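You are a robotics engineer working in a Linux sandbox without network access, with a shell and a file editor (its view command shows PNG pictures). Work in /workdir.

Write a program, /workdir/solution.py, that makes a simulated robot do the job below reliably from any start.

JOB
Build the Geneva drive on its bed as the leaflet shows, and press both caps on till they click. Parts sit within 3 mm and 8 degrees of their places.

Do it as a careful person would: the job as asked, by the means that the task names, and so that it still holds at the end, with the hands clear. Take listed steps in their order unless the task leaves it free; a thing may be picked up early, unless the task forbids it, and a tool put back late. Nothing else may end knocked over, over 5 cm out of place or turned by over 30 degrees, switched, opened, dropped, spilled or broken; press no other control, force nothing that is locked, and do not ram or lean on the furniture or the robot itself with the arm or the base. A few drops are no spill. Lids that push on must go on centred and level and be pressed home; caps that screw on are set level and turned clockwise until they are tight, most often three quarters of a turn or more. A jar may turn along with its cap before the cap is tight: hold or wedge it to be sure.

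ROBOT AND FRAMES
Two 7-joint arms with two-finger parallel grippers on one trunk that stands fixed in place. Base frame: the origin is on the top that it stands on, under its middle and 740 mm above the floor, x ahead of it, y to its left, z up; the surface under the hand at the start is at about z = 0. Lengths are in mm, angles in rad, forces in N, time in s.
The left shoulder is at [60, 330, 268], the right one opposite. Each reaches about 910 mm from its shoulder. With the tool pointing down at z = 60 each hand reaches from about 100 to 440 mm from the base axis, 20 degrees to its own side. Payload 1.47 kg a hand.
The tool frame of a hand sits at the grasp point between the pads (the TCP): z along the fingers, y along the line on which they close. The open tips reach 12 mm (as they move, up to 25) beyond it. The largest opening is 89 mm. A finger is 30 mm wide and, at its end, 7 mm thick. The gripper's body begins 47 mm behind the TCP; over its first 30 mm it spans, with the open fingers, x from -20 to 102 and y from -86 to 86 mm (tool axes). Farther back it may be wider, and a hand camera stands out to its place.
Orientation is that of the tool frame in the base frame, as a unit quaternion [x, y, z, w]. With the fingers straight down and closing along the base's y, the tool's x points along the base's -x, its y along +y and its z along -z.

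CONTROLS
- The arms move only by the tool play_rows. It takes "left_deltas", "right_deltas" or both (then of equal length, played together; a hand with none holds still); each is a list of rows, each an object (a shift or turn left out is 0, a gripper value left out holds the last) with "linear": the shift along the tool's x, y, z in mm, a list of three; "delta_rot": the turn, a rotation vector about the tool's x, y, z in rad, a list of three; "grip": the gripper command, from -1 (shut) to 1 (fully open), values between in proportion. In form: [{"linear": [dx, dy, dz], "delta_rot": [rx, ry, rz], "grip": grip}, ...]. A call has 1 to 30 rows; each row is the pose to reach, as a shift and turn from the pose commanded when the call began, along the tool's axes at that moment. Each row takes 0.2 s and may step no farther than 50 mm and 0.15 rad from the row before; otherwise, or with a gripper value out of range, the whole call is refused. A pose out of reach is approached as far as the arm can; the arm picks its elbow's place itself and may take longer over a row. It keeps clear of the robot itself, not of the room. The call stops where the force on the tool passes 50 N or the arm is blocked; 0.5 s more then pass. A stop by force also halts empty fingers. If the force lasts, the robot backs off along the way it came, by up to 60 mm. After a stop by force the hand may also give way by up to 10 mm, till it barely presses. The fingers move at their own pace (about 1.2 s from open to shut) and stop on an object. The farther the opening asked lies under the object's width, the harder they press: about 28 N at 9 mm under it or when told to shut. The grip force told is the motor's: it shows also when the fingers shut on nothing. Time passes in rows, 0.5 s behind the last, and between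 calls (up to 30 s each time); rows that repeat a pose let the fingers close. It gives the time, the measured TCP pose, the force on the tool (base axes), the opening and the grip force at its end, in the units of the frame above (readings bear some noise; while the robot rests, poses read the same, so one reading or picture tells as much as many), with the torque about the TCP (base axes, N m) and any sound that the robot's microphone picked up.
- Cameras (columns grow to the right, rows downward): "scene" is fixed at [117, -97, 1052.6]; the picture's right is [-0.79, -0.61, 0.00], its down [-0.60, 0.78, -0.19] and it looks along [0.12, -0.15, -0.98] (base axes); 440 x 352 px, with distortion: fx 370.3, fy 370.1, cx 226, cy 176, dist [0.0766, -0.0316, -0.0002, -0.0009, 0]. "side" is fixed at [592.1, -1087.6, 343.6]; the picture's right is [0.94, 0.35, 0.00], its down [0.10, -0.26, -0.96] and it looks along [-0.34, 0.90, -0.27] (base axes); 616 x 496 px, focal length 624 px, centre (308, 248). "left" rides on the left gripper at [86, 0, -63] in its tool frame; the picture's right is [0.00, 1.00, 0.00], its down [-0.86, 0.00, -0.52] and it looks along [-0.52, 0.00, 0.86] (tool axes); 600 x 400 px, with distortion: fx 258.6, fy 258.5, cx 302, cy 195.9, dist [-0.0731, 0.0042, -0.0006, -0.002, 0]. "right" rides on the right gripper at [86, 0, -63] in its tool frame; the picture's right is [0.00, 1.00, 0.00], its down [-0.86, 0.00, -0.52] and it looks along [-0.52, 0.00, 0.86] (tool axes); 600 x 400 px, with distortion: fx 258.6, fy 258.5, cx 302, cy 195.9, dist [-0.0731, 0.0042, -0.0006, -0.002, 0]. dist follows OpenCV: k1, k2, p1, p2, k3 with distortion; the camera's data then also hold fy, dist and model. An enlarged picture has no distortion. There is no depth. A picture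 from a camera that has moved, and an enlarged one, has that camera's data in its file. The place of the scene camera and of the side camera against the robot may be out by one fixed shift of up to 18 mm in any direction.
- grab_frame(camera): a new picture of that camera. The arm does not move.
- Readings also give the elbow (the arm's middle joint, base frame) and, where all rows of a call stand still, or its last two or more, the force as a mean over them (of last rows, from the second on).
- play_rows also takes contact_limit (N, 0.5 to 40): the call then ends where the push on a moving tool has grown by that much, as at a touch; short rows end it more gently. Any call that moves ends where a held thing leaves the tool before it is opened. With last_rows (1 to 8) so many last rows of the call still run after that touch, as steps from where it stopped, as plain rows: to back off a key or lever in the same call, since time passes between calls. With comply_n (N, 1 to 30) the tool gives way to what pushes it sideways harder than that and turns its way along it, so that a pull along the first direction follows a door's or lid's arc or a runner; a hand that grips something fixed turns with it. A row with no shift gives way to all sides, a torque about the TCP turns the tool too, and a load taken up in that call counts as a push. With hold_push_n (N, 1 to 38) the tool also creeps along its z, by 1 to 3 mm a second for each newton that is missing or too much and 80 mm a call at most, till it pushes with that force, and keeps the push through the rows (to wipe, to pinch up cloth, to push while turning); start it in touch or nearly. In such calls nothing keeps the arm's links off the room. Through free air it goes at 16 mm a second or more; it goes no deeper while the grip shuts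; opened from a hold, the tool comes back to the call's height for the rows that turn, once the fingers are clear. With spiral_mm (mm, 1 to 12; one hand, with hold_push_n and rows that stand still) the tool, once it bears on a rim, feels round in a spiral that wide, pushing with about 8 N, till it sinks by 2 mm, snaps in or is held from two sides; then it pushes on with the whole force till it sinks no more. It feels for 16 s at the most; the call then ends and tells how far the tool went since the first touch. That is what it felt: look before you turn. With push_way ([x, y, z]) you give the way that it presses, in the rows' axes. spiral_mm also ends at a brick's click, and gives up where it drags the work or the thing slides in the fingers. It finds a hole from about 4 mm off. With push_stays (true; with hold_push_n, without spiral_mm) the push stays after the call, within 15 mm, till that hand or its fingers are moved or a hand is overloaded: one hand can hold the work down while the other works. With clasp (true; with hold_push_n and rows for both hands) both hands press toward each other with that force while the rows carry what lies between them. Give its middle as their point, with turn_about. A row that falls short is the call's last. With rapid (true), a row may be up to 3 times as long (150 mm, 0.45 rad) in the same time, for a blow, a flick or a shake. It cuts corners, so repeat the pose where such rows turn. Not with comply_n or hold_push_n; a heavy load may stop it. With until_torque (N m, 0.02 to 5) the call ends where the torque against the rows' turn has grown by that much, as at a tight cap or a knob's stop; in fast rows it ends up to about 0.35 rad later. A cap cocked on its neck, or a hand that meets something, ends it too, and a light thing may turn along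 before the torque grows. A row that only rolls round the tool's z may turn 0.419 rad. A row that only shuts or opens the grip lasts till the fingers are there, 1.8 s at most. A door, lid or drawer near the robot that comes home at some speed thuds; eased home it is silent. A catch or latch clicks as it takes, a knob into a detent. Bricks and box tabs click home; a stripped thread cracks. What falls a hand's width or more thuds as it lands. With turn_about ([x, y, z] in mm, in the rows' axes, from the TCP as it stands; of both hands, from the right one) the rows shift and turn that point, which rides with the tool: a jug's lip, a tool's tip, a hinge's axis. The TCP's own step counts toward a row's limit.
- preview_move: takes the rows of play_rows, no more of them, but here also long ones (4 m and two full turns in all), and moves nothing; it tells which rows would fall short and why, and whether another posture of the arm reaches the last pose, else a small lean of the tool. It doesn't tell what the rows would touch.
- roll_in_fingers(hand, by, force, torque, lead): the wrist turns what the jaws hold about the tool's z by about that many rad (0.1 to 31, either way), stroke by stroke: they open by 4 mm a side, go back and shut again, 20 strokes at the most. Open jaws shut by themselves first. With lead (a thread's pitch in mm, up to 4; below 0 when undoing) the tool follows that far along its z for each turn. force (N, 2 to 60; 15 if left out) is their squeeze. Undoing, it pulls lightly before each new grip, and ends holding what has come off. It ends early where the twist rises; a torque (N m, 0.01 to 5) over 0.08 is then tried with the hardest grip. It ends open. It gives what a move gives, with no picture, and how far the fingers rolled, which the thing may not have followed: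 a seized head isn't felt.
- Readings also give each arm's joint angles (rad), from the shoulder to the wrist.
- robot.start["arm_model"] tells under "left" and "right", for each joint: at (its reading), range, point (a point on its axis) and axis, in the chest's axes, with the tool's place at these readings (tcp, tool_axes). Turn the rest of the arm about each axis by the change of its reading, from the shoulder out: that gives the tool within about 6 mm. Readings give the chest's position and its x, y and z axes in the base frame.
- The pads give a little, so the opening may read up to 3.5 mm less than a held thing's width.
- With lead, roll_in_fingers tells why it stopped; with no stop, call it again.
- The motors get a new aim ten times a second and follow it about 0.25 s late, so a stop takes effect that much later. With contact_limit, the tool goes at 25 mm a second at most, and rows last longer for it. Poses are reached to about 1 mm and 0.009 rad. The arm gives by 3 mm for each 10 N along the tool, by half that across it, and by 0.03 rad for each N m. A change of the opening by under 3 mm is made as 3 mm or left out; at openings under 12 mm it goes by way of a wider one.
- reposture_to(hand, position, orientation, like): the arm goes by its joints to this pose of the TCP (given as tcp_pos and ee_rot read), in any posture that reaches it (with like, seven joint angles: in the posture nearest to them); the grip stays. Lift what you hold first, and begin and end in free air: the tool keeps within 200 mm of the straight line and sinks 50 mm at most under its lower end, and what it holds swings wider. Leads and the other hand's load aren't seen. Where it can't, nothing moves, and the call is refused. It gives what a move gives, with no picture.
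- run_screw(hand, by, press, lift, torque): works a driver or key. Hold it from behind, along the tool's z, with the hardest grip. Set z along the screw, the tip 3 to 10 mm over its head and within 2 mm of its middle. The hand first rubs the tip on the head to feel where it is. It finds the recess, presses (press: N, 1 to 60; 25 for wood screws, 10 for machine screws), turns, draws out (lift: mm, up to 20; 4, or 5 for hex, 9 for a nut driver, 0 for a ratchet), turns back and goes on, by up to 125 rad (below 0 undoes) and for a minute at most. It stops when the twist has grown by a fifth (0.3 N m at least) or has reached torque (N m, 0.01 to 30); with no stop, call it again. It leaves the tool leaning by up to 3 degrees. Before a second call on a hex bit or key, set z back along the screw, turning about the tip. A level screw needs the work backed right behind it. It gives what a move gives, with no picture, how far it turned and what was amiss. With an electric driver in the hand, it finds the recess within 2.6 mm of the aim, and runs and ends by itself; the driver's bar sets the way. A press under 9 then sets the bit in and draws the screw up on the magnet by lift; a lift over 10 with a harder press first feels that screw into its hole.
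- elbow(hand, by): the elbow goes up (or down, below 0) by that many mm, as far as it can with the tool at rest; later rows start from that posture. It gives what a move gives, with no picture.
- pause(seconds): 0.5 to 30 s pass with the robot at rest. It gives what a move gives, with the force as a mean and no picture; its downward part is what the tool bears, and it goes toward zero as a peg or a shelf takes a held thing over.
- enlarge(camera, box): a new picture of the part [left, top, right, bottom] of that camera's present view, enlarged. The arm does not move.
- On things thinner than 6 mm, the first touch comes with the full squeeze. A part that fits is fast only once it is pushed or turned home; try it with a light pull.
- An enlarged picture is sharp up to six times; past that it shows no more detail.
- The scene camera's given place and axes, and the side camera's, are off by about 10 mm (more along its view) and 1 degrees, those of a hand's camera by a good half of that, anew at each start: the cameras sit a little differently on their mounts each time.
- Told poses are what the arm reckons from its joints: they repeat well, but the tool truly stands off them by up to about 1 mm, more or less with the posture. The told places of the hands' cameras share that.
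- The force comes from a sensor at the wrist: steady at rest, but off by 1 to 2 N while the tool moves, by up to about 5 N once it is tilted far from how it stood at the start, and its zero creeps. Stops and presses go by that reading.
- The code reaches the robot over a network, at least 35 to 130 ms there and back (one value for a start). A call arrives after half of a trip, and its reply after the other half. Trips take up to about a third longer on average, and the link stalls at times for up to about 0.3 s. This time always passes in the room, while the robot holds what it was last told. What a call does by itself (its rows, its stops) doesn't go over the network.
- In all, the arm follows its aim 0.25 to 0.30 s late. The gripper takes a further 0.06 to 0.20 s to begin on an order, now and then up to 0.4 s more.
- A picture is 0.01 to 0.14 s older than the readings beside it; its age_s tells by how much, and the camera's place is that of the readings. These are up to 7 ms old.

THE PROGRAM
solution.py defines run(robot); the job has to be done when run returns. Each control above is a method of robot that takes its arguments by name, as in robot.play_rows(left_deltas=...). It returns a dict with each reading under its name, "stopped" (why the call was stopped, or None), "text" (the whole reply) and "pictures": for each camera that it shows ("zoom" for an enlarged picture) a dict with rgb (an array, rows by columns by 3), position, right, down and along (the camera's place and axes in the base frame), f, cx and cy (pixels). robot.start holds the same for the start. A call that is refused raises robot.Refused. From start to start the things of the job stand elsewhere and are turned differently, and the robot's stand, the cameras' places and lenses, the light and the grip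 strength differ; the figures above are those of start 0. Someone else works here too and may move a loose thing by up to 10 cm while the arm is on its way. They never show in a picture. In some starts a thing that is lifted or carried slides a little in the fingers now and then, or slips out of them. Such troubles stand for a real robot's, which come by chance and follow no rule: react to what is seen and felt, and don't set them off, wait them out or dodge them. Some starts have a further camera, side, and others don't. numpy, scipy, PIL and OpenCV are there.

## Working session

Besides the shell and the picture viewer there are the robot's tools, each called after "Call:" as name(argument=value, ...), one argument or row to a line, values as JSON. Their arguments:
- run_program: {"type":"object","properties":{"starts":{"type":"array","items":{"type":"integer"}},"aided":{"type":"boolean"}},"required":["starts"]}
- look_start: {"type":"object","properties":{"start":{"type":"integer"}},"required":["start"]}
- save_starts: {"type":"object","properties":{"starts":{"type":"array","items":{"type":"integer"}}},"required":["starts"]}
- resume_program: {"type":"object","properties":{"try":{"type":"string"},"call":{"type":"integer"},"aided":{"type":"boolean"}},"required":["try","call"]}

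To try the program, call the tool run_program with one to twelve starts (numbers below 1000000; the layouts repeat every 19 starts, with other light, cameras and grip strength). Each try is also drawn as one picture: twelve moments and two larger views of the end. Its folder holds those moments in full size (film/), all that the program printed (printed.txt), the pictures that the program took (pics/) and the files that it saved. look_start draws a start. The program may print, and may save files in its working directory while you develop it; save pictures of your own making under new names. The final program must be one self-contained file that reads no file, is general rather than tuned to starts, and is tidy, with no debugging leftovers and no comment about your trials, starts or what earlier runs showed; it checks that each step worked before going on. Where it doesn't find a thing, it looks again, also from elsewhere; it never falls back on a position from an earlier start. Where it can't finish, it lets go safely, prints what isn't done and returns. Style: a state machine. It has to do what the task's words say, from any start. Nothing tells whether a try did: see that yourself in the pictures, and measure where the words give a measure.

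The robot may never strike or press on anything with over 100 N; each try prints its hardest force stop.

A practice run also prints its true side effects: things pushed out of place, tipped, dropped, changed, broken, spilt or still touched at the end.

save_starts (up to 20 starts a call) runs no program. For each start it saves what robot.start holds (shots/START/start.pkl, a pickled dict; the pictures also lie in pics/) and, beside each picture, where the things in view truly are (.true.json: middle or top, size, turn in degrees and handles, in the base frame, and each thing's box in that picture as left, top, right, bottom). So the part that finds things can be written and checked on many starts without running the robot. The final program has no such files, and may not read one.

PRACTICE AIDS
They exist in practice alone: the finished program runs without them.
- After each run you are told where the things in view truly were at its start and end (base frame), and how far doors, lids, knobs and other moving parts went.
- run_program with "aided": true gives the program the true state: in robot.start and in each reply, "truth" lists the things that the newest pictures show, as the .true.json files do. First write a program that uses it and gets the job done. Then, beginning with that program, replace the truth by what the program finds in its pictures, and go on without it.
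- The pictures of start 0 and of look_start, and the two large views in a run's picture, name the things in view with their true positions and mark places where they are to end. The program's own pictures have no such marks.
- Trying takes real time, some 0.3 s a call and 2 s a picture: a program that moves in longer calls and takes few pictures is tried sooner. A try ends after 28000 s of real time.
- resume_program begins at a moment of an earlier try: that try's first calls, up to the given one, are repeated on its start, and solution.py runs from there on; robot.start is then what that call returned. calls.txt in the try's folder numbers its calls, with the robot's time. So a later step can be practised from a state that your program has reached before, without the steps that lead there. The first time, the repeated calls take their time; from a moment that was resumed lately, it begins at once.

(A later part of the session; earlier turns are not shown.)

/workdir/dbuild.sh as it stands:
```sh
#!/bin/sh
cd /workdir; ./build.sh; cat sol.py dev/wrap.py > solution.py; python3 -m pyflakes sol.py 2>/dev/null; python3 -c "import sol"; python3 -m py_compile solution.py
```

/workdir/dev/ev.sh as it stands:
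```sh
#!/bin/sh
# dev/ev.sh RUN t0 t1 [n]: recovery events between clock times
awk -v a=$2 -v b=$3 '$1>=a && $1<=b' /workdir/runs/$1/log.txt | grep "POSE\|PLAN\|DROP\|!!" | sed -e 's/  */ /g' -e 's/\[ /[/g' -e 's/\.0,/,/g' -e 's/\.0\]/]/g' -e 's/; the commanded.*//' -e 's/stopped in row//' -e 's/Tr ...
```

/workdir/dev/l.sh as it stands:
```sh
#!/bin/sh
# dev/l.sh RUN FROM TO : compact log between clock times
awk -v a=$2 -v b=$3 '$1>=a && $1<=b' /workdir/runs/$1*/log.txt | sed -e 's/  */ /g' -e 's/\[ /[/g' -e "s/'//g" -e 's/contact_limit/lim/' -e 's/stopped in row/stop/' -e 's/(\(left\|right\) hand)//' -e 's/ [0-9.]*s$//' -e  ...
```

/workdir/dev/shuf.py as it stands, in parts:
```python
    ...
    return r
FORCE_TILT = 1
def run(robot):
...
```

```bash
cd /workdir; cat src/45_pilot.py; cat sbuild.sh; sed -n 376,388p runs/049_start305/log.txt | cut -c1-260
```

```text
# ------------------------------------------------------------------ moving about


class Trouble(Exception):
    """A step didn't work."""


def viewpoints(arm, target, distance, turn=0.0, aside=0.0):
    """Tool poses from which the camera has a point ahead of it (or that far aside), the most upright first."""
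    bearing = arm.linkage.polar(frame(target))[0]
    for (tilt, share), change in product(((0, 1), (0, 0.6), (0.4, 0.6), (0.8, 0.4), (1.1, 0.2)), (1, 1.25, 0.8, 1.5)):
        axes = pointing_down(bearing + share * turn, tilt)
        yield frame(target - axes @ apply(arm.mount, (aside, 0, distance * change)), axes)


class Pilot:
    """Takes one arm at a time over the bench, with the other one folded away."""

    def __init__(self, bench):
        self.bench = bench

    def route(self, arm, goal, opening=None):
        """A clear way to a pose that the robot agrees to, or None."""
        routes = self.bench.room(arm).routes(goal, opening or arm.opening, self.bench.held)
        return next(filter(arm.can, islice(routes, 12)), None)

    def stow(self, arm):
        """Folds an arm away at its own side."""
        if arm.stowed:
            return
        high = arm.polar()
        high[1:3] = min(high[1], 520), 420
        arm.follow(self.bench.leaflet.known and self.route(arm, arm.rest) or arm.swing(high, arm.linkage.polar(arm.rest)))
        arm.repose(arm.rest, STOWED)
        arm.stowed = True

    def travel(self, arm, goal, opening=None):
        """Takes an arm to a pose; tells whether there is a clear way to it."""
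        if arm.stowed:
            self.stow(self.bench.other(arm))
            arm.stowed = False
        poses = self.route(arm, goal, opening)
        if poses is None:
            arm.barred.append(goal)
            return False
        self.follow(arm, poses, opening)
        return True

    def follow(self, arm, poses, opening=None):
        arrived, reason = arm.follow(poses, opening), arm.reply["stopped"]
        if reason:
            raise Trouble(reason)
        if arm.contorted and not self.bench.held:
            self.stow(arm)
        if arm.stowed or not arrived:
            arm.barred.append(poses[-1])
            raise Trouble("the arm fell short")

    def skim(self, arm, goal):
        """Carries the held part toward a goal at its present height, as far as the bench is bare."""
        bench, part, room = self.bench, self.bench.held, self.bench.room(arm)
        end, rise = arm.linkage.polar(goal), bench.cruise - part.shape.lowest(part.pose)
        end[2] = arm.pose[2, 3]

        def clear(tool):
            ball = np.r_[apply(tool @ part.local, part.shape.middle)[:2], 10, part.shape.radius + 40]
            return gap_to_boxes(BED, bench.bed.pose, ball[None]) > 0 and all(
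                room.gap(pose, arm.opening, part) > 12 and room.reaches_easily(pose) for pose in [tool, *ascent(tool, rise)[::-3]])

        poses = list(takewhile(clear, arm.swing(end)))
        if poses and arm.can(poses):
            self.follow(arm, poses)

    def go(self, arm, goal, opening=None):
        if not self.travel(arm, goal, opening):
            raise Trouble("there is no clear way")

    def descend(self, arm, poses):
        """Takes a hand down among the things, feeling for whatever may be in its way."""
        if not (arm.can(poses) and arm.play(poses, contact_limit=5)):
            arm.barred.append(poses[-1])
            raise Trouble(arm.reply["stopped"] or "the arm can't get down there")

    def rise(self, arm, plumb=False):
        """Takes a hand, and what it holds, up above the things."""
        held = self.bench.held
        by = self.bench.cruise - (held.shape.lowest(held.pose) if held else arm.pose[2, 3] - 25)
        if by > 0:
            arm.play(ascent(arm.pose, by, by if plumb else 3))

    def face(self, arm, target, *manner):
        """Brings an arm's camera to look at a point; tells whether there is a place to do so from."""
        room, fixtures = self.bench.room(arm), self.bench.fixtures(arm)

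        def serves(pose):
            sight = np.c_[np.linspace(target, (pose @ arm.mount)[:3, 3], 16)[3:], np.zeros(13)]
            return (pose[2, 3] > self.bench.cruise + 30 and gap_between(sight, fixtures) > -8
                    and room.gap(pose, WIDEST) > 15 and room.reaches_easily(pose) and room.bend(pose) > 0.4)

        poses = filter(serves, viewpoints(arm, target, *manner))
        return any(self.travel(arm, pose, WIDEST) for pose in islice(poses, 3))
#!/bin/sh
cd /workdir; ./dbuild.sh; cat dev/real.py dev/shuf.py >> solution.py; python3 -m py_compile solution.py
 558.9 #417 EXAMINE short collar 
 563.5 #419    play r 12 [-120.5   41.3  239.2]  p [173.9 116.1 120.5] F [-0.1  0.  -0.1] T [1. 0. 1.] o 88.7 q [ 2.7 -0.7 -1.7  2.7 -0.2  0. ]   
 565.7 #420    elbo r 0  {'by': 200} p [173.9 116.3 120.9] F [ 0.1 -0.1 -0.5] T [5. 3. 0.] o 88.7 q [ 2.8 -0.2 -1.6  2.5  1.4  0.4]  {'right hand out of reach, approached as far as the arm can': 'row 1'} 
 568.5 #422    play r 10 [ 267.4   29.4 -303. ]  p [215.2 102.1 523.7] F [ 0.1  0.4 -0.5] T [-2.  3.  2.] o 88.7    
 571.1 #423    play r 10 [-282.4  154.2 -276.9]  p [ 499.5 -213.   524.1] F [-0.1 -0.4 -0.4] T [ 6. -2.  4.] o 88.7 q [ 1.1 -0.4 -0.7  1.7 -0.1  1.3]   
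 572.1 #424    elbo r 0  {'by': 200} p [ 499.5 -212.9  524.3] F [-0.2 -0.4 -0.1] T [ 6. -3.  2.] o 88.7   {'right hand out of reach, approached as far as the arm can': 'row 1'} 
 575.5 #425    play r 10 [-298.2  243.4 -166.7]  p [ 404.7 -620.9  523.9] F [ 0.  -0.7 -0.1] T [9. 1. 3.] o 88.7 q [ 0.5 -0.2 -1.   1.4 -0.2  1.7]   
 578.1 #426    play r 10 [-225.3  298.1  -55.6]  p [  60.8 -776.8  524. ] F [ 0.2 -0.4 -0.2] T [6. 4. 1.] o 88.7 q [-0.7  0.3 -1.3  0.9  0.4  2.1]   
 579.2 #427    elbo r 0  {'by': 200} p [  60.8 -776.8  524. ] F [ 0.1 -0.7 -0.2] T [9. 3. 1.] o 88.7 q [-0.8  0.3 -1.1  0.9  0.3  2.1]  {'right hand out of reach, approached as far as the arm can': 'row 1'} 
 582.0 #428    repo r 0   p [  60.5 -776.6  523.5] F [ 0.1 -0.6 -0.3] T [8. 2. 1.] o 88.7    
 582.0 #428 !! Trouble the arm fell short
 582.0 #428 RECOVER short collar 
 582.0 #428 SURVEY short collar 
```

```bash
cd /workdir; sed -i 's/^FORCE_TILT = 1/FORCE_TILT = 0/' dev/shuf.py; ./sbuild.sh; df -h /workdir | tail -1
```

```text
/dev/vda        252G   18G   64G  22% /
```

Call:
run_program(
  starts=[400,401,402,403,404,405,406,407,408,409,410,411],
  aided=true,
)

```text
start 400: the program ran to its end; ended at 965 s after 751 calls; force stops 0; side effects: none; picture: runs/050_start400/film.png
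truly, at the start (base frame, mm): drive bed middle [369.0, -357.0, 38.0], turned 49.0 degrees; short collar middle [56.0, -104.0, 4.0], turned 52.0 degrees; tall collar middle [559.0, -546.0, 9.0], turned -110.0 degrees; crank wheel middle [280.0, -97.0, 22.0], turned 94.0 degrees; pin roller middle [224.0, -314.0, 5.0], turned 168.0 degrees; star wheel middle [620.0, -368.0, 17.0], turned 125.0 degrees; crank handle middle [307.0, -226.0, 20.0], turned -29.0 degrees; index dial middle [404.0, -557.0, 5.0], turned -57.0 degrees; dial pointer middle [326.0, 17.0, 34.0], turned -40.0 degrees; post cap middle [504.0, -475.0, 8.0], turned 97.0 degrees; post cap middle [444.0, -458.0, 8.0], turned -12.0 degrees; leaflet middle [534.0, 46.0, 133.0], turned -48.0 degrees; pointer block middle [325.0, 18.0, 11.0], turned -40.0 degrees
truly, at the end (base frame, mm): drive bed middle [366.0, -266.0, 38.0], turned 58.0 degrees; short collar middle [338.0, -310.0, 19.0], turned 75.0 degrees; tall collar middle [375.0, -251.0, 24.0], turned -114.0 degrees; crank wheel middle [338.0, -309.0, 45.0], turned -121.0 degrees; pin roller middle [320.0, -339.0, 36.0], turned 152.0 degrees; star wheel middle [375.0, -251.0, 49.0], turned 178.0 degrees; crank handle middle [330.0, -322.0, 76.0], turned -121.0 degrees; index dial middle [376.0, -251.0, 61.0], turned -62.0 degrees; dial pointer middle [403.0, -207.0, 41.0], turned 58.0 degrees; post cap middle [338.0, -310.0, 74.0], turned 146.0 degrees; post cap middle [375.0, -251.0, 74.0], turned 24.0 degrees
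new: bed366,-266 coll480,-513 coll380,-54 whee260,-107 roll142,-134 whee640,-349 hand151,-243 dial544,-244 poin326,17 cap594,-483 cap223,147
The Geneva drive is built.

start 401: the program ran to its end; ended at 1124 s after 856 calls; force stops 0; side effects: none; picture: runs/050_start401/film.png
truly, at the start (base frame, mm): drive bed middle [330.0, -248.0, 38.0], turned 129.0 degrees; short collar middle [158.0, -332.0, 4.0], turned -101.0 degrees; tall collar middle [540.0, -550.0, 9.0], turned 115.0 degrees; crank wheel middle [124.0, 183.0, 22.0], turned 121.0 degrees; pin roller middle [223.0, -104.0, 5.0], turned 69.0 degrees; star wheel middle [594.0, -339.0, 17.0], turned -160.0 degrees; crank handle middle [166.0, -90.0, 20.0], turned 28.0 degrees; index dial middle [581.0, -175.0, 5.0], turned -44.0 degrees; dial pointer middle [434.0, -41.0, 34.0], turned -22.0 degrees; post cap middle [521.0, -437.0, 8.0], turned -168.0 degrees; post cap middle [385.0, -438.0, 8.0], turned 22.0 degrees; leaflet middle [567.0, 63.0, 133.0], turned -47.0 degrees; pointer block middle [433.0, -40.0, 11.0], turned -22.0 degrees
truly, at the end (base frame, mm): drive bed middle [381.0, -323.0, 38.0], turned 129.0 degrees; short collar middle [414.0, -364.0, 19.0], turned -130.0 degrees; tall collar middle [369.0, -309.0, 24.0], turned 137.0 degrees; crank wheel middle [413.0, -364.0, 45.0], turned -51.0 degrees; pin roller middle [436.0, -391.0, 36.0], turned -33.0 degrees; star wheel middle [369.0, -309.0, 49.0], turned -170.0 degrees; crank handle middle [422.0, -374.0, 76.0], turned -51.0 degrees; index dial middle [369.0, -309.0, 61.0], turned -50.0 degrees; dial pointer middle [336.0, -269.0, 41.0], turned 129.0 degrees; post cap middle [369.0, -309.0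, 74.0], turned -163.0 degrees; post cap middle [413.0, -363.0, 74.0], turned -26.0 degrees
new: bed380,-323 coll205,23 coll546,-567 whee66,-191 roll212,-134 whee612,-375 hand285,54 dial268,-30 poin434,-41 cap341,-6 cap389,-97
The Geneva drive is built.

start 402: the program ran to its end; ended at 979 s after 754 calls; force stops 0; side effects: none; picture: runs/050_start402/film.png
truly, at the start (base frame, mm): drive bed middle [357.0, -209.0, 38.0], turned -45.0 degrees; short collar middle [238.0, 141.0, 4.0], turned 98.0 degrees; tall collar middle [237.0, -307.0, 9.0], turned -94.0 degrees; crank wheel middle [100.0, -154.0, 22.0], turned -145.0 degrees; pin roller middle [92.0, 124.0, 5.0], turned -66.0 degrees; star wheel middle [530.0, -321.0, 17.0], turned -45.0 degrees; crank handle middle [191.0, -234.0, 20.0], turned -23.0 degrees; index dial middle [254.0, -18.0, 5.0], turned -128.0 degrees; dial pointer middle [356.0, -3.0, 33.0], turned -30.0 degrees; post cap middle [411.0, -91.0, 8.0], turned -1.0 degrees; post cap middle [415.0, -537.0, 8.0], turned 176.0 degrees; leaflet middle [584.0, 12.0, 133.0], turned -40.0 degrees; pointer block middle [355.0, -2.0, 11.0], turned -30.0 degrees
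truly, at the end (base frame, mm): drive bed middle [351.0, -296.0, 38.0], turned -55.0 degrees; short collar middle [321.0, -253.0, 19.0], turned 34.0 degrees; tall collar middle [361.0, -311.0, 24.0], turned -144.0 degrees; crank wheel middle [321.0, -253.0, 45.0], turned 124.0 degrees; pin roller middle [302.0, -224.0, 36.0], turned -116.0 degrees; star wheel middle [361.0, -310.0, 49.0], turned -55.0 degrees; crank handle middle [313.0, -241.0, 76.0], turned 124.0 degrees; index dial middle [361.0, -311.0, 61.0], turned -175.0 degrees; dial pointer middle [391.0, -352.0, 41.0], turned -55.0 degrees; post cap middle [361.0, -310.0, 74.0], turned -31.0 degrees; post cap middle [321.0, -253.0, 74.0], turned 123.0 degrees
new: bed351,-296 coll284,-453 coll542,-181 whee190,70 roll588,-248 whee652,-371 hand176,-128 dial475,-535 poin356,-3 cap431,-128 cap267,37
The Geneva drive is built.

start 403: the program ran to its end; ended at 1015 s after 747 calls; force stops 0; side effects: none; picture: runs/050_start403/film.png
truly, at the start (base frame, mm): drive bed middle [389.0, 35.0, 38.0], turned 3.0 degrees; short collar middle [712.0, -32.0, 4.0], turned 43.0 degrees; tall collar middle [591.0, -142.0, 9.0], turned 58.0 degrees; crank wheel middle [71.0, 138.0, 22.0], turned 38.0 degrees; pin roller middle [226.0, 135.0, 5.0], turned -139.0 degrees; star wheel middle [811.0, 16.0, 17.0], turned 88.0 degrees; crank handle middle [371.0, -133.0, 20.0], turned -131.0 degrees; index dial middle [557.0, 87.0, 5.0], turned 159.0 degrees; dial pointer middle [371.0, 167.0, 34.0], turned 17.0 degrees; post cap middle [675.0, -99.0, 8.0], turned -154.0 degrees; post cap middle [691.0, 54.0, 8.0], turned 132.0 degrees; leaflet middle [572.0, 329.0, 133.0], turned 0.0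 degrees; pointer block middle [370.0, 166.0, 11.0], turned 17.0 degrees
truly, at the end (base frame, mm): drive bed middle [410.0, 31.0, 38.0], turned 3.0 degrees; short collar middle [358.0, 28.0, 19.0], turned 2.0 degrees; tall collar middle [428.0, 32.0, 24.0], turned 72.0 degrees; crank wheel middle [358.0, 28.0, 45.0], turned -177.0 degrees; pin roller middle [323.0, 26.0, 36.0], turned -131.0 degrees; star wheel middle [428.0, 31.0, 49.0], turned 63.0 degrees; crank handle middle [345.0, 27.0, 76.0], turned -177.0 degrees; index dial middle [429.0, 31.0, 61.0], turned -177.0 degrees; dial pointer middle [480.0, 34.0, 41.0], turned 3.0 degrees; post cap middle [428.0, 31.0, 74.0], turned -134.0 degrees; post cap middle [358.0, 28.0, 74.0], turned 138.0 degrees
new: bed410,31 coll218,44 coll571,-115 whee461,-215 roll260,-38 whee840,35 hand385,-132 dial309,-286 poin371,167 cap755,-187 cap674,71
The Geneva drive is built.

start 404: the program ran to its end; ended at 921 s after 737 calls; force stops 0; side effects: none; picture: runs/050_start404/film.png
truly, at the start (base frame, mm): drive bed middle [355.0, -192.0, 38.0], turned -38.0 degrees; short collar middle [132.0, -224.0, 4.0], turned 40.0 degrees; tall collar middle [491.0, -535.0, 9.0], turned -8.0 degrees; crank wheel middle [185.0, 142.0, 22.0], turned 68.0 degrees; pin roller middle [196.0, -121.0, 5.0], turned 161.0 degrees; star wheel middle [590.0, -249.0, 17.0], turned 139.0 degrees; crank handle middle [125.0, 17.0, 20.0], turned 62.0 degrees; index dial middle [413.0, -425.0, 5.0], turned 171.0 degrees; dial pointer middle [271.0, 53.0, 34.0], turned -59.0 degrees; post cap middle [216.0, -236.0, 8.0], turned 35.0 degrees; post cap middle [529.0, -363.0, 8.0], turned 3.0 degrees; leaflet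 middle [551.0, 66.0, 133.0], turned -43.0 degrees; pointer block middle [271.0, 55.0, 11.0], turned -59.0 degrees
truly, at the end (base frame, mm): drive bed middle [348.0, -273.0, 38.0], turned -47.0 degrees; short collar middle [312.0, -235.0, 19.0], turned 46.0 degrees; tall collar middle [360.0, -287.0, 24.0], turned -9.0 degrees; crank wheel middle [313.0, -235.0, 45.0], turned 133.0 degrees; pin roller middle [289.0, -210.0, 36.0], turned 74.0 degrees; star wheel middle [360.0, -286.0, 49.0], turned 132.0 degrees; crank handle middle [304.0, -225.0, 76.0], turned 133.0 degrees; index dial middle [360.0, -287.0, 61.0], turned -167.0 degrees; dial pointer middle [395.0, -325.0, 41.0], turned -48.0 degrees; post cap middle [312.0, -235.0, 74.0], turned 1.0 degrees; post cap middle [360.0, -287.0, 74.0], turned -12.0 degrees
new: bed348,-273 coll505,-439 coll516,-540 whee1,-202 roll512,-313 whee121,-139 hand250,148 dial592,-195 poin271,53 cap443,-470 cap586,-496
The Geneva drive is built.

start 405: the program ran to its end; ended at 1050 s after 805 calls; force stops 0; side effects: none; picture: runs/050_start405/film.png
truly, at the start (base frame, mm): drive bed middle [244.0, -219.0, 38.0], turned -134.0 degrees; short collar middle [407.0, -116.0, 4.0], turned 63.0 degrees; tall collar middle [369.0, -81.0, 9.0], turned 114.0 degrees; crank wheel middle [176.0, 81.0, 22.0], turned -144.0 degrees; pin roller middle [253.0, -62.0, 5.0], turned 45.0 degrees; star wheel middle [508.0, -319.0, 17.0], turned 52.0 degrees; crank handle middle [102.0, -110.0, 20.0], turned 147.0 degrees; index dial middle [332.0, -428.0, 5.0], turned 52.0 degrees; dial pointer middle [318.0, -16.0, 34.0], turned -40.0 degrees; post cap middle [455.0, -527.0, 8.0], turned 133.0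 degrees; post cap middle [458.0, -93.0, 8.0], turned 44.0 degrees; leaflet middle [592.0, 1.0, 133.0], turned -47.0 degrees; pointer block middle [317.0, -15.0, 11.0], turned -40.0 degrees
truly, at the end (base frame, mm): drive bed middle [301.0, -276.0, 38.0], turned -120.0 degrees; short collar middle [326.0, -231.0, 19.0], turned 58.0 degrees; tall collar middle [292.0, -292.0, 24.0], turned 145.0 degrees; crank wheel middle [326.0, -231.0, 45.0], turned 60.0 degrees; pin roller middle [344.0, -201.0, 36.0], turned 80.0 degrees; star wheel middle [292.0, -292.0, 49.0], turned 61.0 degrees; crank handle middle [334.0, -218.0, 76.0], turned 60.0 degrees; index dial middle [292.0, -291.0, 61.0], turned 61.0 degrees; dial pointer middle [267.0, -336.0, 40.0], turned -120.0 degrees; post cap middle [326.0, -231.0, 74.0], turned -159.0 degrees; post cap middle [292.0, -292.0, 74.0], turned 77.0 degrees
new: bed300,-276 coll234,141 coll426,-421 whee-29,-207 roll515,-194 whee587,-405 hand374,-77 dial152,-24 poin318,-16 cap226,-439 cap80,-184
The Geneva drive is built.

start 406: the program ran to its end; ended at 900 s after 685 calls; force stops 0; side effects: none; picture: runs/050_start406/film.png
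truly, at the start (base frame, mm): drive bed middle [488.0, -67.0, 38.0], turned 91.0 degrees; short collar middle [620.0, 90.0, 4.0], turned -168.0 degrees; tall collar middle [704.0, 50.0, 9.0], turned -107.0 degrees; crank wheel middle [228.0, -1.0, 22.0], turned -63.0 degrees; pin roller middle [363.0, -144.0, 5.0], turned -53.0 degrees; star wheel middle [858.0, 10.0, 17.0], turned -21.0 degrees; crank handle middle [478.0, -307.0, 20.0], turned -41.0 degrees; index dial middle [699.0, -88.0, 5.0], turned -49.0 degrees; dial pointer middle [358.0, 82.0, 34.0], turned 1.0 degrees; post cap middle [822.0, -248.0, 8.0], turned -103.0 degrees; post cap middle [597.0, -88.0, 8.0], turned -56.0 degrees; leaflet middle [571.0, 258.0, 133.0], turned -2.0 degrees; pointer block middle [356.0, 82.0, 11.0], turned 1.0 degrees
truly, at the end (base frame, mm): drive bed middle [462.0, -85.0, 38.0], turned 93.0 degrees; short collar middle [464.0, -137.0, 19.0], turned -168.0 degrees; tall collar middle [461.0, -67.0, 24.0], turned -154.0 degrees; crank wheel middle [464.0, -137.0, 45.0], turned -88.0 degrees; pin roller middle [465.0, -171.0, 36.0], turned -1.0 degrees; star wheel middle [461.0, -67.0, 49.0], turned -87.0 degrees; crank handle middle [465.0, -151.0, 76.0], turned -88.0 degrees; index dial middle [461.0, -67.0, 61.0], turned -27.0 degrees; dial pointer middle [458.0, -16.0, 41.0], turned 93.0 degrees; post cap middle [461.0, -67.0, 74.0], turned -93.0 degrees; post cap middle [464.0, -137.0, 74.0], turned -125.0 degrees
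new: bed462,-85 coll610,77 coll690,64 whee202,76 roll257,-32 whee796,16 hand214,-92 dial685,-90 poin358,82 cap802,-269 cap757,-147
The Geneva drive is built.

start 407: the program ran to its end; ended at 974 s after 736 calls; force stops 0; side effects: none; picture: runs/050_start407/film.png
truly, at the start (base frame, mm): drive bed middle [500.0, 5.0, 38.0], turned 0.0 degrees; short collar middle [316.0, -248.0, 4.0], turned -34.0 degrees; tall collar middle [611.0, -129.0, 9.0], turned -39.0 degrees; crank wheel middle [220.0, 83.0, 22.0], turned -155.0 degrees; pin roller middle [290.0, -54.0, 5.0], turned -105.0 degrees; star wheel middle [797.0, -120.0, 17.0], turned -169.0 degrees; crank handle middle [458.0, -199.0, 20.0], turned -88.0 degrees; index dial middle [528.0, 147.0, 5.0], turned 85.0 degrees; dial pointer middle [379.0, 144.0, 33.0], turned 13.0 degrees; post cap middle [456.0, -117.0, 8.0], turned -11.0 degrees; post cap middle [685.0, 103.0, 8.0], turned -164.0 degrees; pointer block middle [378.0, 144.0, 11.0], turned 13.0 degrees; leaflet middle [596.0, 324.0, 133.0], turned 7.0 degrees
truly, at the end (base frame, mm): drive bed middle [489.0, -23.0, 38.0], turned -4.0 degrees; short collar middle [437.0, -19.0, 19.0], turned 177.0 degrees; tall collar middle [507.0, -24.0, 24.0], turned 19.0 degrees; crank wheel middle [437.0, -19.0, 45.0], turned 176.0 degrees; pin roller middle [402.0, -17.0, 36.0], turned -130.0 degrees; star wheel middle [507.0, -24.0, 49.0], turned 176.0 degrees; crank handle middle [422.0, -19.0, 76.0], turned 176.0 degrees; index dial middle [507.0, -24.0, 61.0], turned 56.0 degrees; dial pointer middle [558.0, -28.0, 41.0], turned -4.0 degrees; post cap middle [507.0, -24.0, 74.0], turned -41.0 degrees; post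 cap middle [437.0, -19.0, 74.0], turned -171.0 degrees
new: bed489,-23 coll636,86 coll705,-112 whee186,-32 roll625,-209 whee875,-24 hand723,35 dial520,139 poin379,144 cap728,-153 cap709,-30
The Geneva drive is built.

start 408: the program ran to its end; ended at 877 s after 695 calls; force stops 0; side effects: none; picture: runs/050_start408/film.png
truly, at the start (base frame, mm): drive bed middle [395.0, -155.0, 38.0], turned 38.0 degrees; short collar middle [260.0, -127.0, 4.0], turned 120.0 degrees; tall collar middle [597.0, -317.0, 9.0], turned 60.0 degrees; crank wheel middle [144.0, -83.0, 22.0], turned 101.0 degrees; pin roller middle [232.0, -226.0, 5.0], turned -89.0 degrees; star wheel middle [308.0, -394.0, 17.0], turned 65.0 degrees; crank handle middle [90.0, 115.0, 20.0], turned 73.0 degrees; index dial middle [513.0, -370.0, 5.0], turned 47.0 degrees; dial pointer middle [270.0, 20.0, 34.0], turned -33.0 degrees; post cap middle [433.0, -352.0, 8.0], turned -154.0 degrees; post cap middle [607.0, -483.0, 8.0], turned -145.0 degrees; leaflet middle [523.0, 46.0, 133.0], turned -46.0 degrees; pointer block middle [269.0, 21.0, 11.0], turned -33.0 degrees
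truly, at the end (base frame, mm): drive bed middle [360.0, -179.0, 38.0], turned 39.0 degrees; short collar middle [319.0, -211.0, 19.0], turned 121.0 degrees; tall collar middle [374.0, -168.0, 24.0], turned 81.0 degrees; crank wheel middle [319.0, -211.0, 45.0], turned -142.0 degrees; pin roller middle [292.0, -233.0, 36.0], turned -113.0 degrees; star wheel middle [373.0, -168.0, 49.0], turned 98.0 degrees; crank handle middle [309.0, -220.0, 76.0], turned -142.0 degrees; index dial middle [374.0, -168.0, 61.0], turned 98.0 degrees; dial pointer middle [414.0, -136.0, 41.0], turned 38.0 degrees; post cap middle [374.0, -168.0, 74.0], turned -104.0 degrees; post cap middle [319.0, -211.0, 74.0], turned -93.0 degrees
new: bed360,-179 coll45,-124 coll526,-576 whee182,132 roll246,-69 whee533,-267 hand199,-119 dial333,-428 poin270,20 cap453,-517 cap398,-438
The Geneva drive is built.

start 409: the program ran to its end; ended at 1232 s after 823 calls; force stops 0; side effects: none; picture: runs/050_start409/film.png
truly, at the start (base frame, mm): drive bed middle [435.0, 172.0, 38.0], turned 70.0 degrees; short collar middle [600.0, 7.0, 4.0], turned -119.0 degrees; tall collar middle [275.0, 165.0, 9.0], turned -76.0 degrees; crank wheel middle [670.0, 187.0, 22.0], turned 83.0 degrees; pin roller middle [740.0, 43.0, 5.0], turned -39.0 degrees; star wheel middle [226.0, 17.0, 17.0], turned 175.0 degrees; crank handle middle [518.0, -35.0, 20.0], turned -93.0 degrees; index dial middle [408.0, -60.0, 5.0], turned 109.0 degrees; dial pointer middle [638.0, -63.0, 34.0], turned -167.0 degrees; post cap middle [223.0, 113.0, 8.0], turned -10.0 degrees; post cap middle [435.0, 2.0, 8.0], turned -62.0 degrees; leaflet middle [564.0, -280.0, 133.0], turned -179.0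 degrees; pointer block middle [640.0, -62.0, 11.0], turned -167.0 degrees
truly, at the end (base frame, mm): drive bed middle [445.0, 89.0, 38.0], turned 62.0 degrees; short collar middle [421.0, 43.0, 19.0], turned -2.0 degrees; tall collar middle [454.0, 105.0, 24.0], turned 128.0 degrees; crank wheel middle [421.0, 43.0, 45.0], turned -117.0 degrees; pin roller middle [405.0, 11.0, 36.0], turned -157.0 degrees; star wheel middle [453.0, 105.0, 49.0], turned -178.0 degrees; crank handle middle [414.0, 31.0, 76.0], turned -117.0 degrees; index dial middle [454.0, 105.0, 61.0], turned 1.0 degrees; dial pointer middle [478.0, 150.0, 41.0], turned 62.0 degrees; post cap middle [421.0, 43.0, 74.0], turned -99.0 degrees; post cap middle [454.0, 105.0, 74.0], turned -55.0 degrees
new: bed445,89 coll54,-117 coll733,-39 whee264,-117 roll601,119 whee851,-12 hand-23,94 dial730,92 poin638,-63 cap710,149 cap652,109
The Geneva drive is built.

start 410: the program ran to its end; ended at 1019 s after 759 calls; force stops 0; side effects: none; picture: runs/050_start410/film.png
truly, at the start (base frame, mm): drive bed middle [583.0, 37.0, 38.0], turned 90.0 degrees; short collar middle [423.0, -135.0, 4.0], turned 56.0 degrees; tall collar middle [726.0, 30.0, 9.0], turned 136.0 degrees; crank wheel middle [271.0, 122.0, 22.0], turned 167.0 degrees; pin roller middle [169.0, -94.0, 5.0], turned 60.0 degrees; star wheel middle [848.0, -32.0, 17.0], turned -142.0 degrees; crank handle middle [370.0, -32.0, 20.0], turned 142.0 degrees; index dial middle [491.0, -125.0, 5.0], turned 153.0 degrees; dial pointer middle [410.0, 107.0, 34.0], turned 29.0 degrees; post cap middle [736.0, -154.0, 8.0], turned -3.0 degrees; post cap middle [474.0, -16.0, 8.0], turned -66.0 degrees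; pointer block middle [409.0, 106.0, 11.0], turned 29.0 degrees; leaflet middle [612.0, 282.0, 133.0], turned -5.0 degrees
truly, at the end (base frame, mm): drive bed middle [589.0, 18.0, 38.0], turned 90.0 degrees; short collar middle [588.0, -34.0, 19.0], turned 59.0 degrees; tall collar middle [589.0, 36.0, 24.0], turned 62.0 degrees; crank wheel middle [588.0, -34.0, 45.0], turned -91.0 degrees; pin roller middle [588.0, -69.0, 36.0], turned 20.0 degrees; star wheel middle [589.0, 36.0, 49.0], turned -151.0 degrees; crank handle middle [588.0, -49.0, 76.0], turned -91.0 degrees; index dial middle [589.0, 37.0, 61.0], turned 150.0 degrees; dial pointer middle [590.0, 88.0, 41.0], turned 90.0 degrees; post cap middle [588.0, -34.0, 74.0], turned 73.0 degrees; post cap middle [589.0, 36.0, 74.0], turned -58.0 degrees
new: bed589,18 coll422,-128 coll775,49 whee253,69 roll472,-210 whee816,-194 hand337,-248 dial178,-15 poin410,107 cap725,-162 cap483,-1
The Geneva drive is built.

start 411: the program ran to its end; ended at 955 s after 750 calls; force stops 0; side effects: none; picture: runs/050_start411/film.png
truly, at the start (base frame, mm): drive bed middle [348.0, -275.0, 38.0], turned -39.0 degrees; short collar middle [177.0, -125.0, 4.0], turned 12.0 degrees; tall collar middle [438.0, -172.0, 9.0], turned -60.0 degrees; crank wheel middle [166.0, 35.0, 22.0], turned 25.0 degrees; pin roller middle [86.0, -215.0, 5.0], turned -117.0 degrees; star wheel middle [585.0, -396.0, 17.0], turned 166.0 degrees; crank handle middle [405.0, -72.0, 20.0], turned 123.0 degrees; index dial middle [381.0, -541.0, 5.0], turned 132.0 degrees; dial pointer middle [292.0, -28.0, 33.0], turned -65.0 degrees; post cap middle [251.0, -379.0, 8.0], turned -178.0 degrees;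 post cap middle [235.0, -431.0, 8.0], turned 42.0 degrees; leaflet middle [552.0, -7.0, 133.0], turned -46.0 degrees; pointer block middle [291.0, -26.0, 11.0], turned -65.0 degrees
truly, at the end (base frame, mm): drive bed middle [361.0, -342.0, 38.0], turned -46.0 degrees; short collar middle [325.0, -304.0, 19.0], turned -72.0 degrees; tall collar middle [374.0, -355.0, 24.0], turned 158.0 degrees; crank wheel middle [326.0, -304.0, 45.0], turned 132.0 degrees; pin roller middle [302.0, -278.0, 36.0], turned 137.0 degrees; star wheel middle [374.0, -355.0, 49.0], turned -166.0 degrees; crank handle middle [316.0, -293.0, 76.0], turned 132.0 degrees; index dial middle [374.0, -355.0, 61.0], turned 134.0 degrees; dial pointer middle [409.0, -392.0, 41.0], turned -46.0 degrees; post cap middle [325.0, -304.0, 74.0], turned 176.0 degrees; post cap middle [374.0, -355.0, 74.0], turned 50.0 degrees
new: bed361,-342 coll184,-340 coll564,-229 whee167,27 roll210,-119 whee570,-567 hand143,-246 dial629,-355 poin292,-28 cap481,-448 cap194,-261
The Geneva drive is built.
```

```bash
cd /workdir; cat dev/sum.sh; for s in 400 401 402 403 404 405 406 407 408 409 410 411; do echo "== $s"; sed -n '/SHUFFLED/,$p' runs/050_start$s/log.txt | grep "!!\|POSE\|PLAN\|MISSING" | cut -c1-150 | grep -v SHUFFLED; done
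```

```text
#!/bin/sh
# dev/sum.sh RUN : events of all starts of a run
cd /workdir; for d in runs/$1_*; do echo "== ${d##*start} $(tail -1 $d/printed.txt | cut -c1-50)"; dev/ev.sh ${d#runs/} 0 9000 ${2:-14} | sed 's/(\(left\|right\) hand): the held thing left the tool/SLIP/'; done
== 400
== 401
== 402
== 403
== 404
 502.6 #381 !! Trouble it has tipped in the fingers
== 405
 527.2 #398   stock65 short collar [ 3.5 -5.8  0. ] 0.0; tall collar [-0.3 -0.8 -0.5] 0.0; crank wheel [ 2.9 -1.2 -0.5] 0.9; roller [-0.3 -0.3  0. ] 0
 651.5 #489 !! Trouble it is not in the hand
 673.6 #510   POSE95 crank wheel 0.74 at [ -33.1 -202.2   21.5] tilt 0 true [([-32.0, -202.0, 22.0], 0)] 21.4s
== 406
== 407
 694.0 #513   PLAN None 5.1s
== 408
== 409
 922.8 #595   PLAN None 4.9s
== 410
== 411
```

```bash
cd /workdir; dev/l.sh 050_start404 470 540 | cut -c1-200; echo; dev/l.sh 050_start405 625 655 | cut -c1-200
```

```text
 470.4 #353 play r 8 [-68.5 -246.9 79.7] p [505.2 -439.9 442.3] F [0.6 -0.5 0. ] o 88.9 
 472.6 #354 repo r 0 p [505.3 -439.5 442.6] F [0.3 0. 0.2] o 88.9 
 474.8 #355 play r 8 [-1.4 -0.1 328. ] p [504.8 -441. 114.7] F [0.8 -0.3 -0.1] o 88.9 
 476.1 #356 repo r 0 p [505.3 -440.6 115.2] F [0.5 -0.3 -0.2] o 88.9 
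 476.1 #357 fit59 short collar 0.73 moved [-0.4 0.4 0. ] [0. 0. -0.1] err [0.4 -0.5 0. ] 0.0 tilt 0
 476.1 #357 fit60 tall collar 0.46 moved [4.7 -0.5 -0. ] [-0. 0. -6.] err [-5.5 99.6 -0.5] 0.0 tilt 0
 476.1 #357 fit61 roller 0.40 moved [3.5 -0.5 -0. ] [0. -0. -3.4] err [-2.7 -127.4 -0. ] 0.0 tilt 0
 476.1 #357 fit62 cap 0.35 moved [2.2 2.6 -0. ] [-0. 0. 8.5] err [65. 32.7 -0.5] 0.0 tilt 0
 476.1 #357 fit63 cap 0.35 moved [2.2 2.6 -0. ] [-0. 0. 8.5] err [65. 32.7 -0.5] 0.0 tilt 0
 476.1 #357 GRASP short collar 
 477.9 #358 play r 1 [-0.1 -1.1 0.6] p [504.7 -439.7 114.2] F [0.3 -0.7 -0.2] o 36.9 
 482.3 #360 play r 7 [1. -0.6 87.6] {lim: 5} p [506.4 -439.5 26.7] F [0.3 -0.1 0.1] o 36.9 
 482.3 #361 fit64 short collar 0.74 moved [-0.9 0.6 0. ] [0. 0. 2.1] err [-0.5 0.1 0. ] 0.0 tilt 0
 483.3 #362 play r 1 [-1.9 -0.1 0.1] p [504.2 -438.6 26.7] F [0. -0.2 0. ] o 36.9 
 484.9 #363 play r 2 [0. 0. 0.] p [504.1 -439.3 26.7] F [0.1 -0.3 -0.1] o 26.0 
 486.1 #364 play r 3 [0. -0. -23.] p [504.3 -439.1 49.2] F [0.4 -0.1 -0.7] o 26.0 
 486.1 #364 CARRY short collar 
 486.9 #366 play r 1 [-25.4 -32.1 -0. ] p [487.6 -401.6 49.9] F [-0.3 -0.3 -0.3] o 26.0 
 488.5 #367 play r 5 [0. -0. -64.8] p [487.8 -401.2 114.4] F [0.5 -0.2 -0.1] o 26.0 
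 491.0 #369 play r 9 [-210. -120. -11.9] p [312.7 -235.2 125.3] F [0.5 -0.2 -0.5] o 26.0 
 491.0 #370 fit65 short collar 0.92 moved [0.2 -0.3 0.1] [-0.1 0.3 -0.2] err [-0.9 0.6 0.7] 0.0 tilt 0
 491.0 #371 fit66 bed 0.79 moved [-0.2 -0.3 0. ] [0. 0. -0.] err [0.1 -1. 1.5] -0.7 tilt 0
 491.0 #371 ALIGN short collar 
 492.4 #372 play r 1 [-0.9 -0.4 10.6] p [311.4 -234.3 115.6] F [0.6 -0.2 -0.1] o 26.0 rel [-0.4 -0.5 73.9] [0.3 -0.1 -0.2]
 493.2 #374 play r 1 [0.4 0.4 4.9] {lim: 5} p [312.2 -234.4 110.7] F [0. -0.1 -0.1] o 26.0 rel [0.4 -0.3 69. ] [-0.2 -0.2 0.3]
 493.2 #375 fit67 short collar 0.92 moved [0.1 0.3 0.3] [-0. 0.4 -0.1] err [-0.9 0.6 0.4] 0.0 tilt 1
 493.2 #376 fit68 bed 0.79 moved [-0. 0.3 0. ] [0. 0. -0.] err [0.1 -0.7 1.5] -0.7 tilt 0
 493.2 #376 INSERT short collar 
 494.7 #377 play r 2 [-0.6 0.4 5.3] {lim: 5} p [311.6 -234.9 104.8] F [0.2 -0.3 -0.2] o 26.0 rel [-0.2 0.1 63.4] [0.2 0.4 -0.3]
 498.0 #378 play r 14 [-0.1 0.1 13.4] {comply_n: 1, lim: 8} p [311.6 -234.8 96. ] F [0.6 -0.3 0.4] o 26.0 stop 14 : LIMIT; the commanded pose now lies on the rows line, as far along as the tool got re
 501.2 #379 play r 13 [-0. 0. 3.2] {lim: 15} p [311.6 -234.7 95.5] F [-2.7 -1.6 8.4] o 26.0 rel [-0.1 0.2 54.1] [-0.4 0.3 -0.3]
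 502.6 #380 play r 4 [0.2 -0. -12.9] p [311.6 -235.1 105.5] F [-0.1 0. -0.3] o 26.0 rel [-0.1 0.5 64.1] [-0.2 0.3 -0.3]
 502.6 #381 fit69 short collar 0.88 moved [0.2 -0. 0.4] [1.1 11.1 -0.6] err [-0.4 -0.1 0.6] 0.0 tilt 11
 502.6 #381 !! Trouble it has tipped in the fingers
 502.6 #381 RECOVER short collar 
 505.0 #382 paus r 0 {seconds: 1.5} p [311.7 -235.1 105.4] F [0.1 -0. -0.2] o 26.0 
 506.2 #383 play r 3 [0.1 -0. -11.1] p [311.5 -235.1 116.6] F [0.2 -0.4 -0.2] o 26.0 
 506.2 #383 CARRY short collar 
 507.7 #385 play r 4 [-4.2 -0.5 -6.8] p [307.4 -234.5 123.9] F [0. -0.1 -0.4] o 26.0 
 508.9 #386 repo r 0 p [307.5 -234.6 124.1] F [0.2 -0.1 -0.2] o 26.0 
 508.9 #387 fit70 short collar 0.90 moved [0.1 0.1 0.3] [-0. 0.1 -0.2] err [-0.1 0.2 1.1] 0.0 tilt 1
 508.9 #388 fit71 bed 0.80 moved [0.1 -0.1 0. ] [0. 0. 0.1] err [0.2 -0.8 1.5] -0.7 tilt 0
 508.9 #388 ALIGN short collar 
 510.3 #389 play r 1 [-2.6 -0. 10.7] p [306.8 -234.1 113. ] F [0.3 0.3 0.1] o 26.0 rel [-0.3 -0.4 73. ] [-0.1 -0.2 -0.1]
 511.1 #391 play r 1 [-0.4 0.4 4. ] {lim: 5} p [307.9 -234.2 109. ] F [0.1 0.2 -0.1] o 26.0 rel [0.8 -0.3 69. ] [-0.1 -0.2 -0.1]
 511.1 #392 fit72 short collar 0.89 moved [0.1 -0.3 0.3] [-0.3 -0.1 -0.1] err [-0.5 0.3 1.4] 0.0 tilt 1
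 511.1 #393 fit73 bed 0.76 moved [-0. 0. 0.] [0. 0. -0.1] err [0.2 -0.8 1.5] -0.7 tilt 0
 511.1 #393 INSERT short collar 
 512.7 #394 play r 2 [-1.9 0.2 5. ] {lim: 5} p [306.2 -234.7 103.6] F [0.4 -0.2 0. ] o 26.0 rel [-1. 0.4 63.9] [-0. 0.2 0.3]
 516.1 #395 play r 14 [-2.9 0.1 13.6] {comply_n: 1, lim: 8} p [306.9 -234.7 90.1] F [0.3 0.3 0. ] o 26.0 rel [-0.2 0.5 50.4] [-0.5 0.1 0.2]
 518.2 #396 play r 8 [-7.8 0. 36.5] {comply_n: 1, lim: 12} p [306.7 -234.4 52.1] F [0. -0.3 -0.1] o 26.0 rel [-0.5 0.2 12.4] [-0.5 0.2 0.2]
 520.3 #397 play r 7 [-1.3 0. 6.3] {comply_n: 1, lim: 5} p [306.7 -234.6 46.3] F [0.1 0. -0.3] o 26.0 rel [-0.5 0.4 6.6] [-0.5 0.2 0.2]
 520.3 #397 RELEASE short collar 
 521.5 #398 play r 2 [0. 0. 0.] p [306.7 -234.6 46.3] F [0. -0. -0.1] o 37.2 rel [-0.5 0.4 6.6] [-0.5 0.2 0.2]
 523.0 #399 play r 5 [15.1 -0. -71.4] p [306. -234.9 119.5] F [0.4 0.1 0.3] o 37.2 
 523.0 #399 CHECK short collar 
 524.8 #400 play r 2 [0. 0. 0.] p [306.1 -234.9 119.5] F [0.4 -0. 0.2] o 88.9 
 524.8 #401 fit74 bed 0.82 moved [-0. -0. 0.] [0. 0. 0.1] err [0.1 -0.8 1.5] -0.7 tilt 0
 524.8 #402 fit75 short collar 0.76 moved [-0.2 -0.3 1.1] [-0.1 0.5 -1.2] err [0.4 -0.1 1.1] 0.0 tilt 0
 524.8 #402 CHOOSE short collar 
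 524.8 #402 APPROACH tall collar right pick [501.8 -5. 0. ] place [302.8 -25.9]
 528.0 #404 play r 7 [150.1 113.9 32.1] p [453.1 -357.9 119.1] F [0.1 0.2 0.5] o 88.9 
 529.8 #405 play r 6 [114.7 156. 14.6] p [514.9 -541.6 115.3] F [0.8 0. 0.1] o 88.9 
 531.0 #406 repo r 0 p [514.8 -541.8 115.1] F [0. 0. 0.] o 88.9 
 531.0 #407 fit76 tall collar 0.74 moved [0.4 2.1 0. ] [0. 0. -1.] err [-0.7 0.2 -0.5] 0.0 tilt 0
 531.0 #407 fit77 roller 0.33 moved [-5.6 4.7 0. ] [-0. 0. -15.] err [-2.7 -224.2 0. ] 0.0 tilt 0
 531.0 #407 fit78 cap 0.34 moved [-0.6 6.7 0. ] [0. -0. 4.2] err [-71.7 -39.2 -0.5] 0.0 tilt 0
 531.0 #407 fit79 cap 0.34 moved [-0.6 6.7 0. ] [0. -0. 4.2] err [-71.7 -39.2 -0.5] 0.0 tilt 0
 531.0 #407 GRASP tall collar 
 532.8 #408 play r 1 [-0.6 -2. -0.6] p [515.3 -539.5 115.3] F [0.1 -0.2 -0.4] o 36.9 
 537.0 #410 play r 7 [0.7 0.8 87.7] {lim: 5} p [515.4 -540.2 28.1] F [0.4 -0.3 0.3] o 36.9 
 537.0 #411 fit80 tall collar 0.75 moved [-0.4 0.6 0. ] [0. 0. 0.9] err [-1.2 0.9 -0.5] 0.0 tilt 0
 538.0 #412 play r 1 [-1. -0.7 0.5] p [515.3 -538.9 27.9] F [0.2 -0.3 0. ] o 36.9 
 539.4 #413 play r 2 [0. -0. 0.] p [515.3 -538.9 28. ] F [0.1 -0.3 0.1] o 25.5 

 625.5 #471 play r 2 [0. -0. 0.] p [290.5 -292. 117.2] F [-0.3 -0.1 -0.2] o 88.8 
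 625.5 #472 fit88 bed 0.77 moved [-0.1 0.1 0. ] [0. -0. -0.1] err [0.5 -0.3 1.5] 0.1 tilt 0
 625.5 #473 fit89 tall collar 0.78 moved [-0. -0.6 0.9] [-0.5 0.7 0.9] err [0.9 0.2 0.3] 0.0 tilt 0
 625.5 #473 CHOOSE tall collar 
 625.5 #473 APPROACH crank wheel right pick [149.7 -1.3 -21.2] place [285.3 -5.4]
 629.3 #475 play r 10 [-28. -80.9 -303.1] p [252.7 -214.3 419.7] F [-0.1 -0.5 -0.4] o 88.8 
 632.7 #476 play r 10 [-174.6 -175.1 11.3] p [16.6 -141.6 420.5] F [-0.6 0. -0.2] o 88.8 
 634.2 #477 elbo r 0 {by: 200} p [16.6 -141.6 420.3] F [-0.6 -0.1 -0.1] o 88.8 {right hand out of reach, approached as far as the arm can: row 1} 
 636.9 #478 play r 10 [58.9 -68.2 277.8] p [-45. -181.2 137.7] F [-0.7 -0.1 -0.1] o 88.8 
 637.9 #479 elbo r 0 {by: 200} p [-45. -181.3 137.5] F [-0.7 -0.2 -0.1] o 88.8 {right hand out of reach, approached as far as the arm can: row 1} 
 639.1 #480 repo r 0 p [-44.6 -180.4 137.6] F [-0.7 -0.2 -0.2] o 88.8 
 639.1 #481 fit90 crank wheel 0.67 moved [-3.9 1.5 -0. ] [0. -0. -0.8] err [-1. 0.3 -0.5] 0.1 tilt 0
 639.1 #481 GRASP crank wheel 
 642.4 #482 play r 1 [3.4 -2.1 -1.1] p [-48.4 -179.1 137.4] F [-0.8 -0.2 -0.1] o 35.3 
 647.1 #484 play r 7 [1.2 0.6 93.9] {lim: 5} p [-30.2 -206.4 48.9] F [-0.8 0. 0. ] o 35.3 
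 647.1 #485 fit91 crank wheel 0.74 moved [-0.3 0. -0. ] [0. -0. -0.] err [-1.4 0.4 -0.5] 0.1 tilt 0
 648.2 #486 play r 1 [0.2 -0.3 -0.6] p [-31. -206.2 50.1] F [-0.8 -0.2 -0.2] o 35.3 
 649.8 #487 play r 2 [0. 0. 0.] p [-31. -206.2 50. ] F [-0.6 -0.1 0. ] o 24.1 
 651.0 #488 play r 3 [-1.1 0. -24.3] p [-34.6 -200. 73.9] F [-0.6 0. -0.3] o 24.1 
 651.0 #488 CARRY crank wheel 
 651.5 #489 play r 6 [-1.1 0. -68.7] p [-34.8 -199.9 74. ] F [-0.9 -0.1 0. ] o 13.9 stop 1 : the held thing left the tool 
 651.5 #489 !! Trouble it is not in the hand
 651.5 #489 RECOVER crank wheel 
 653.5 #490 paus r 0 {seconds: 1.5} p [-34.7 -199.9 74. ] F [-0.7 -0.1 -0.3] o 13.9 
 654.9 #491 play r 2 [0. 0. 0.] p [-34.7 -199.9 74. ] F [-0.7 -0.1 -0.2] o 35.3 
```

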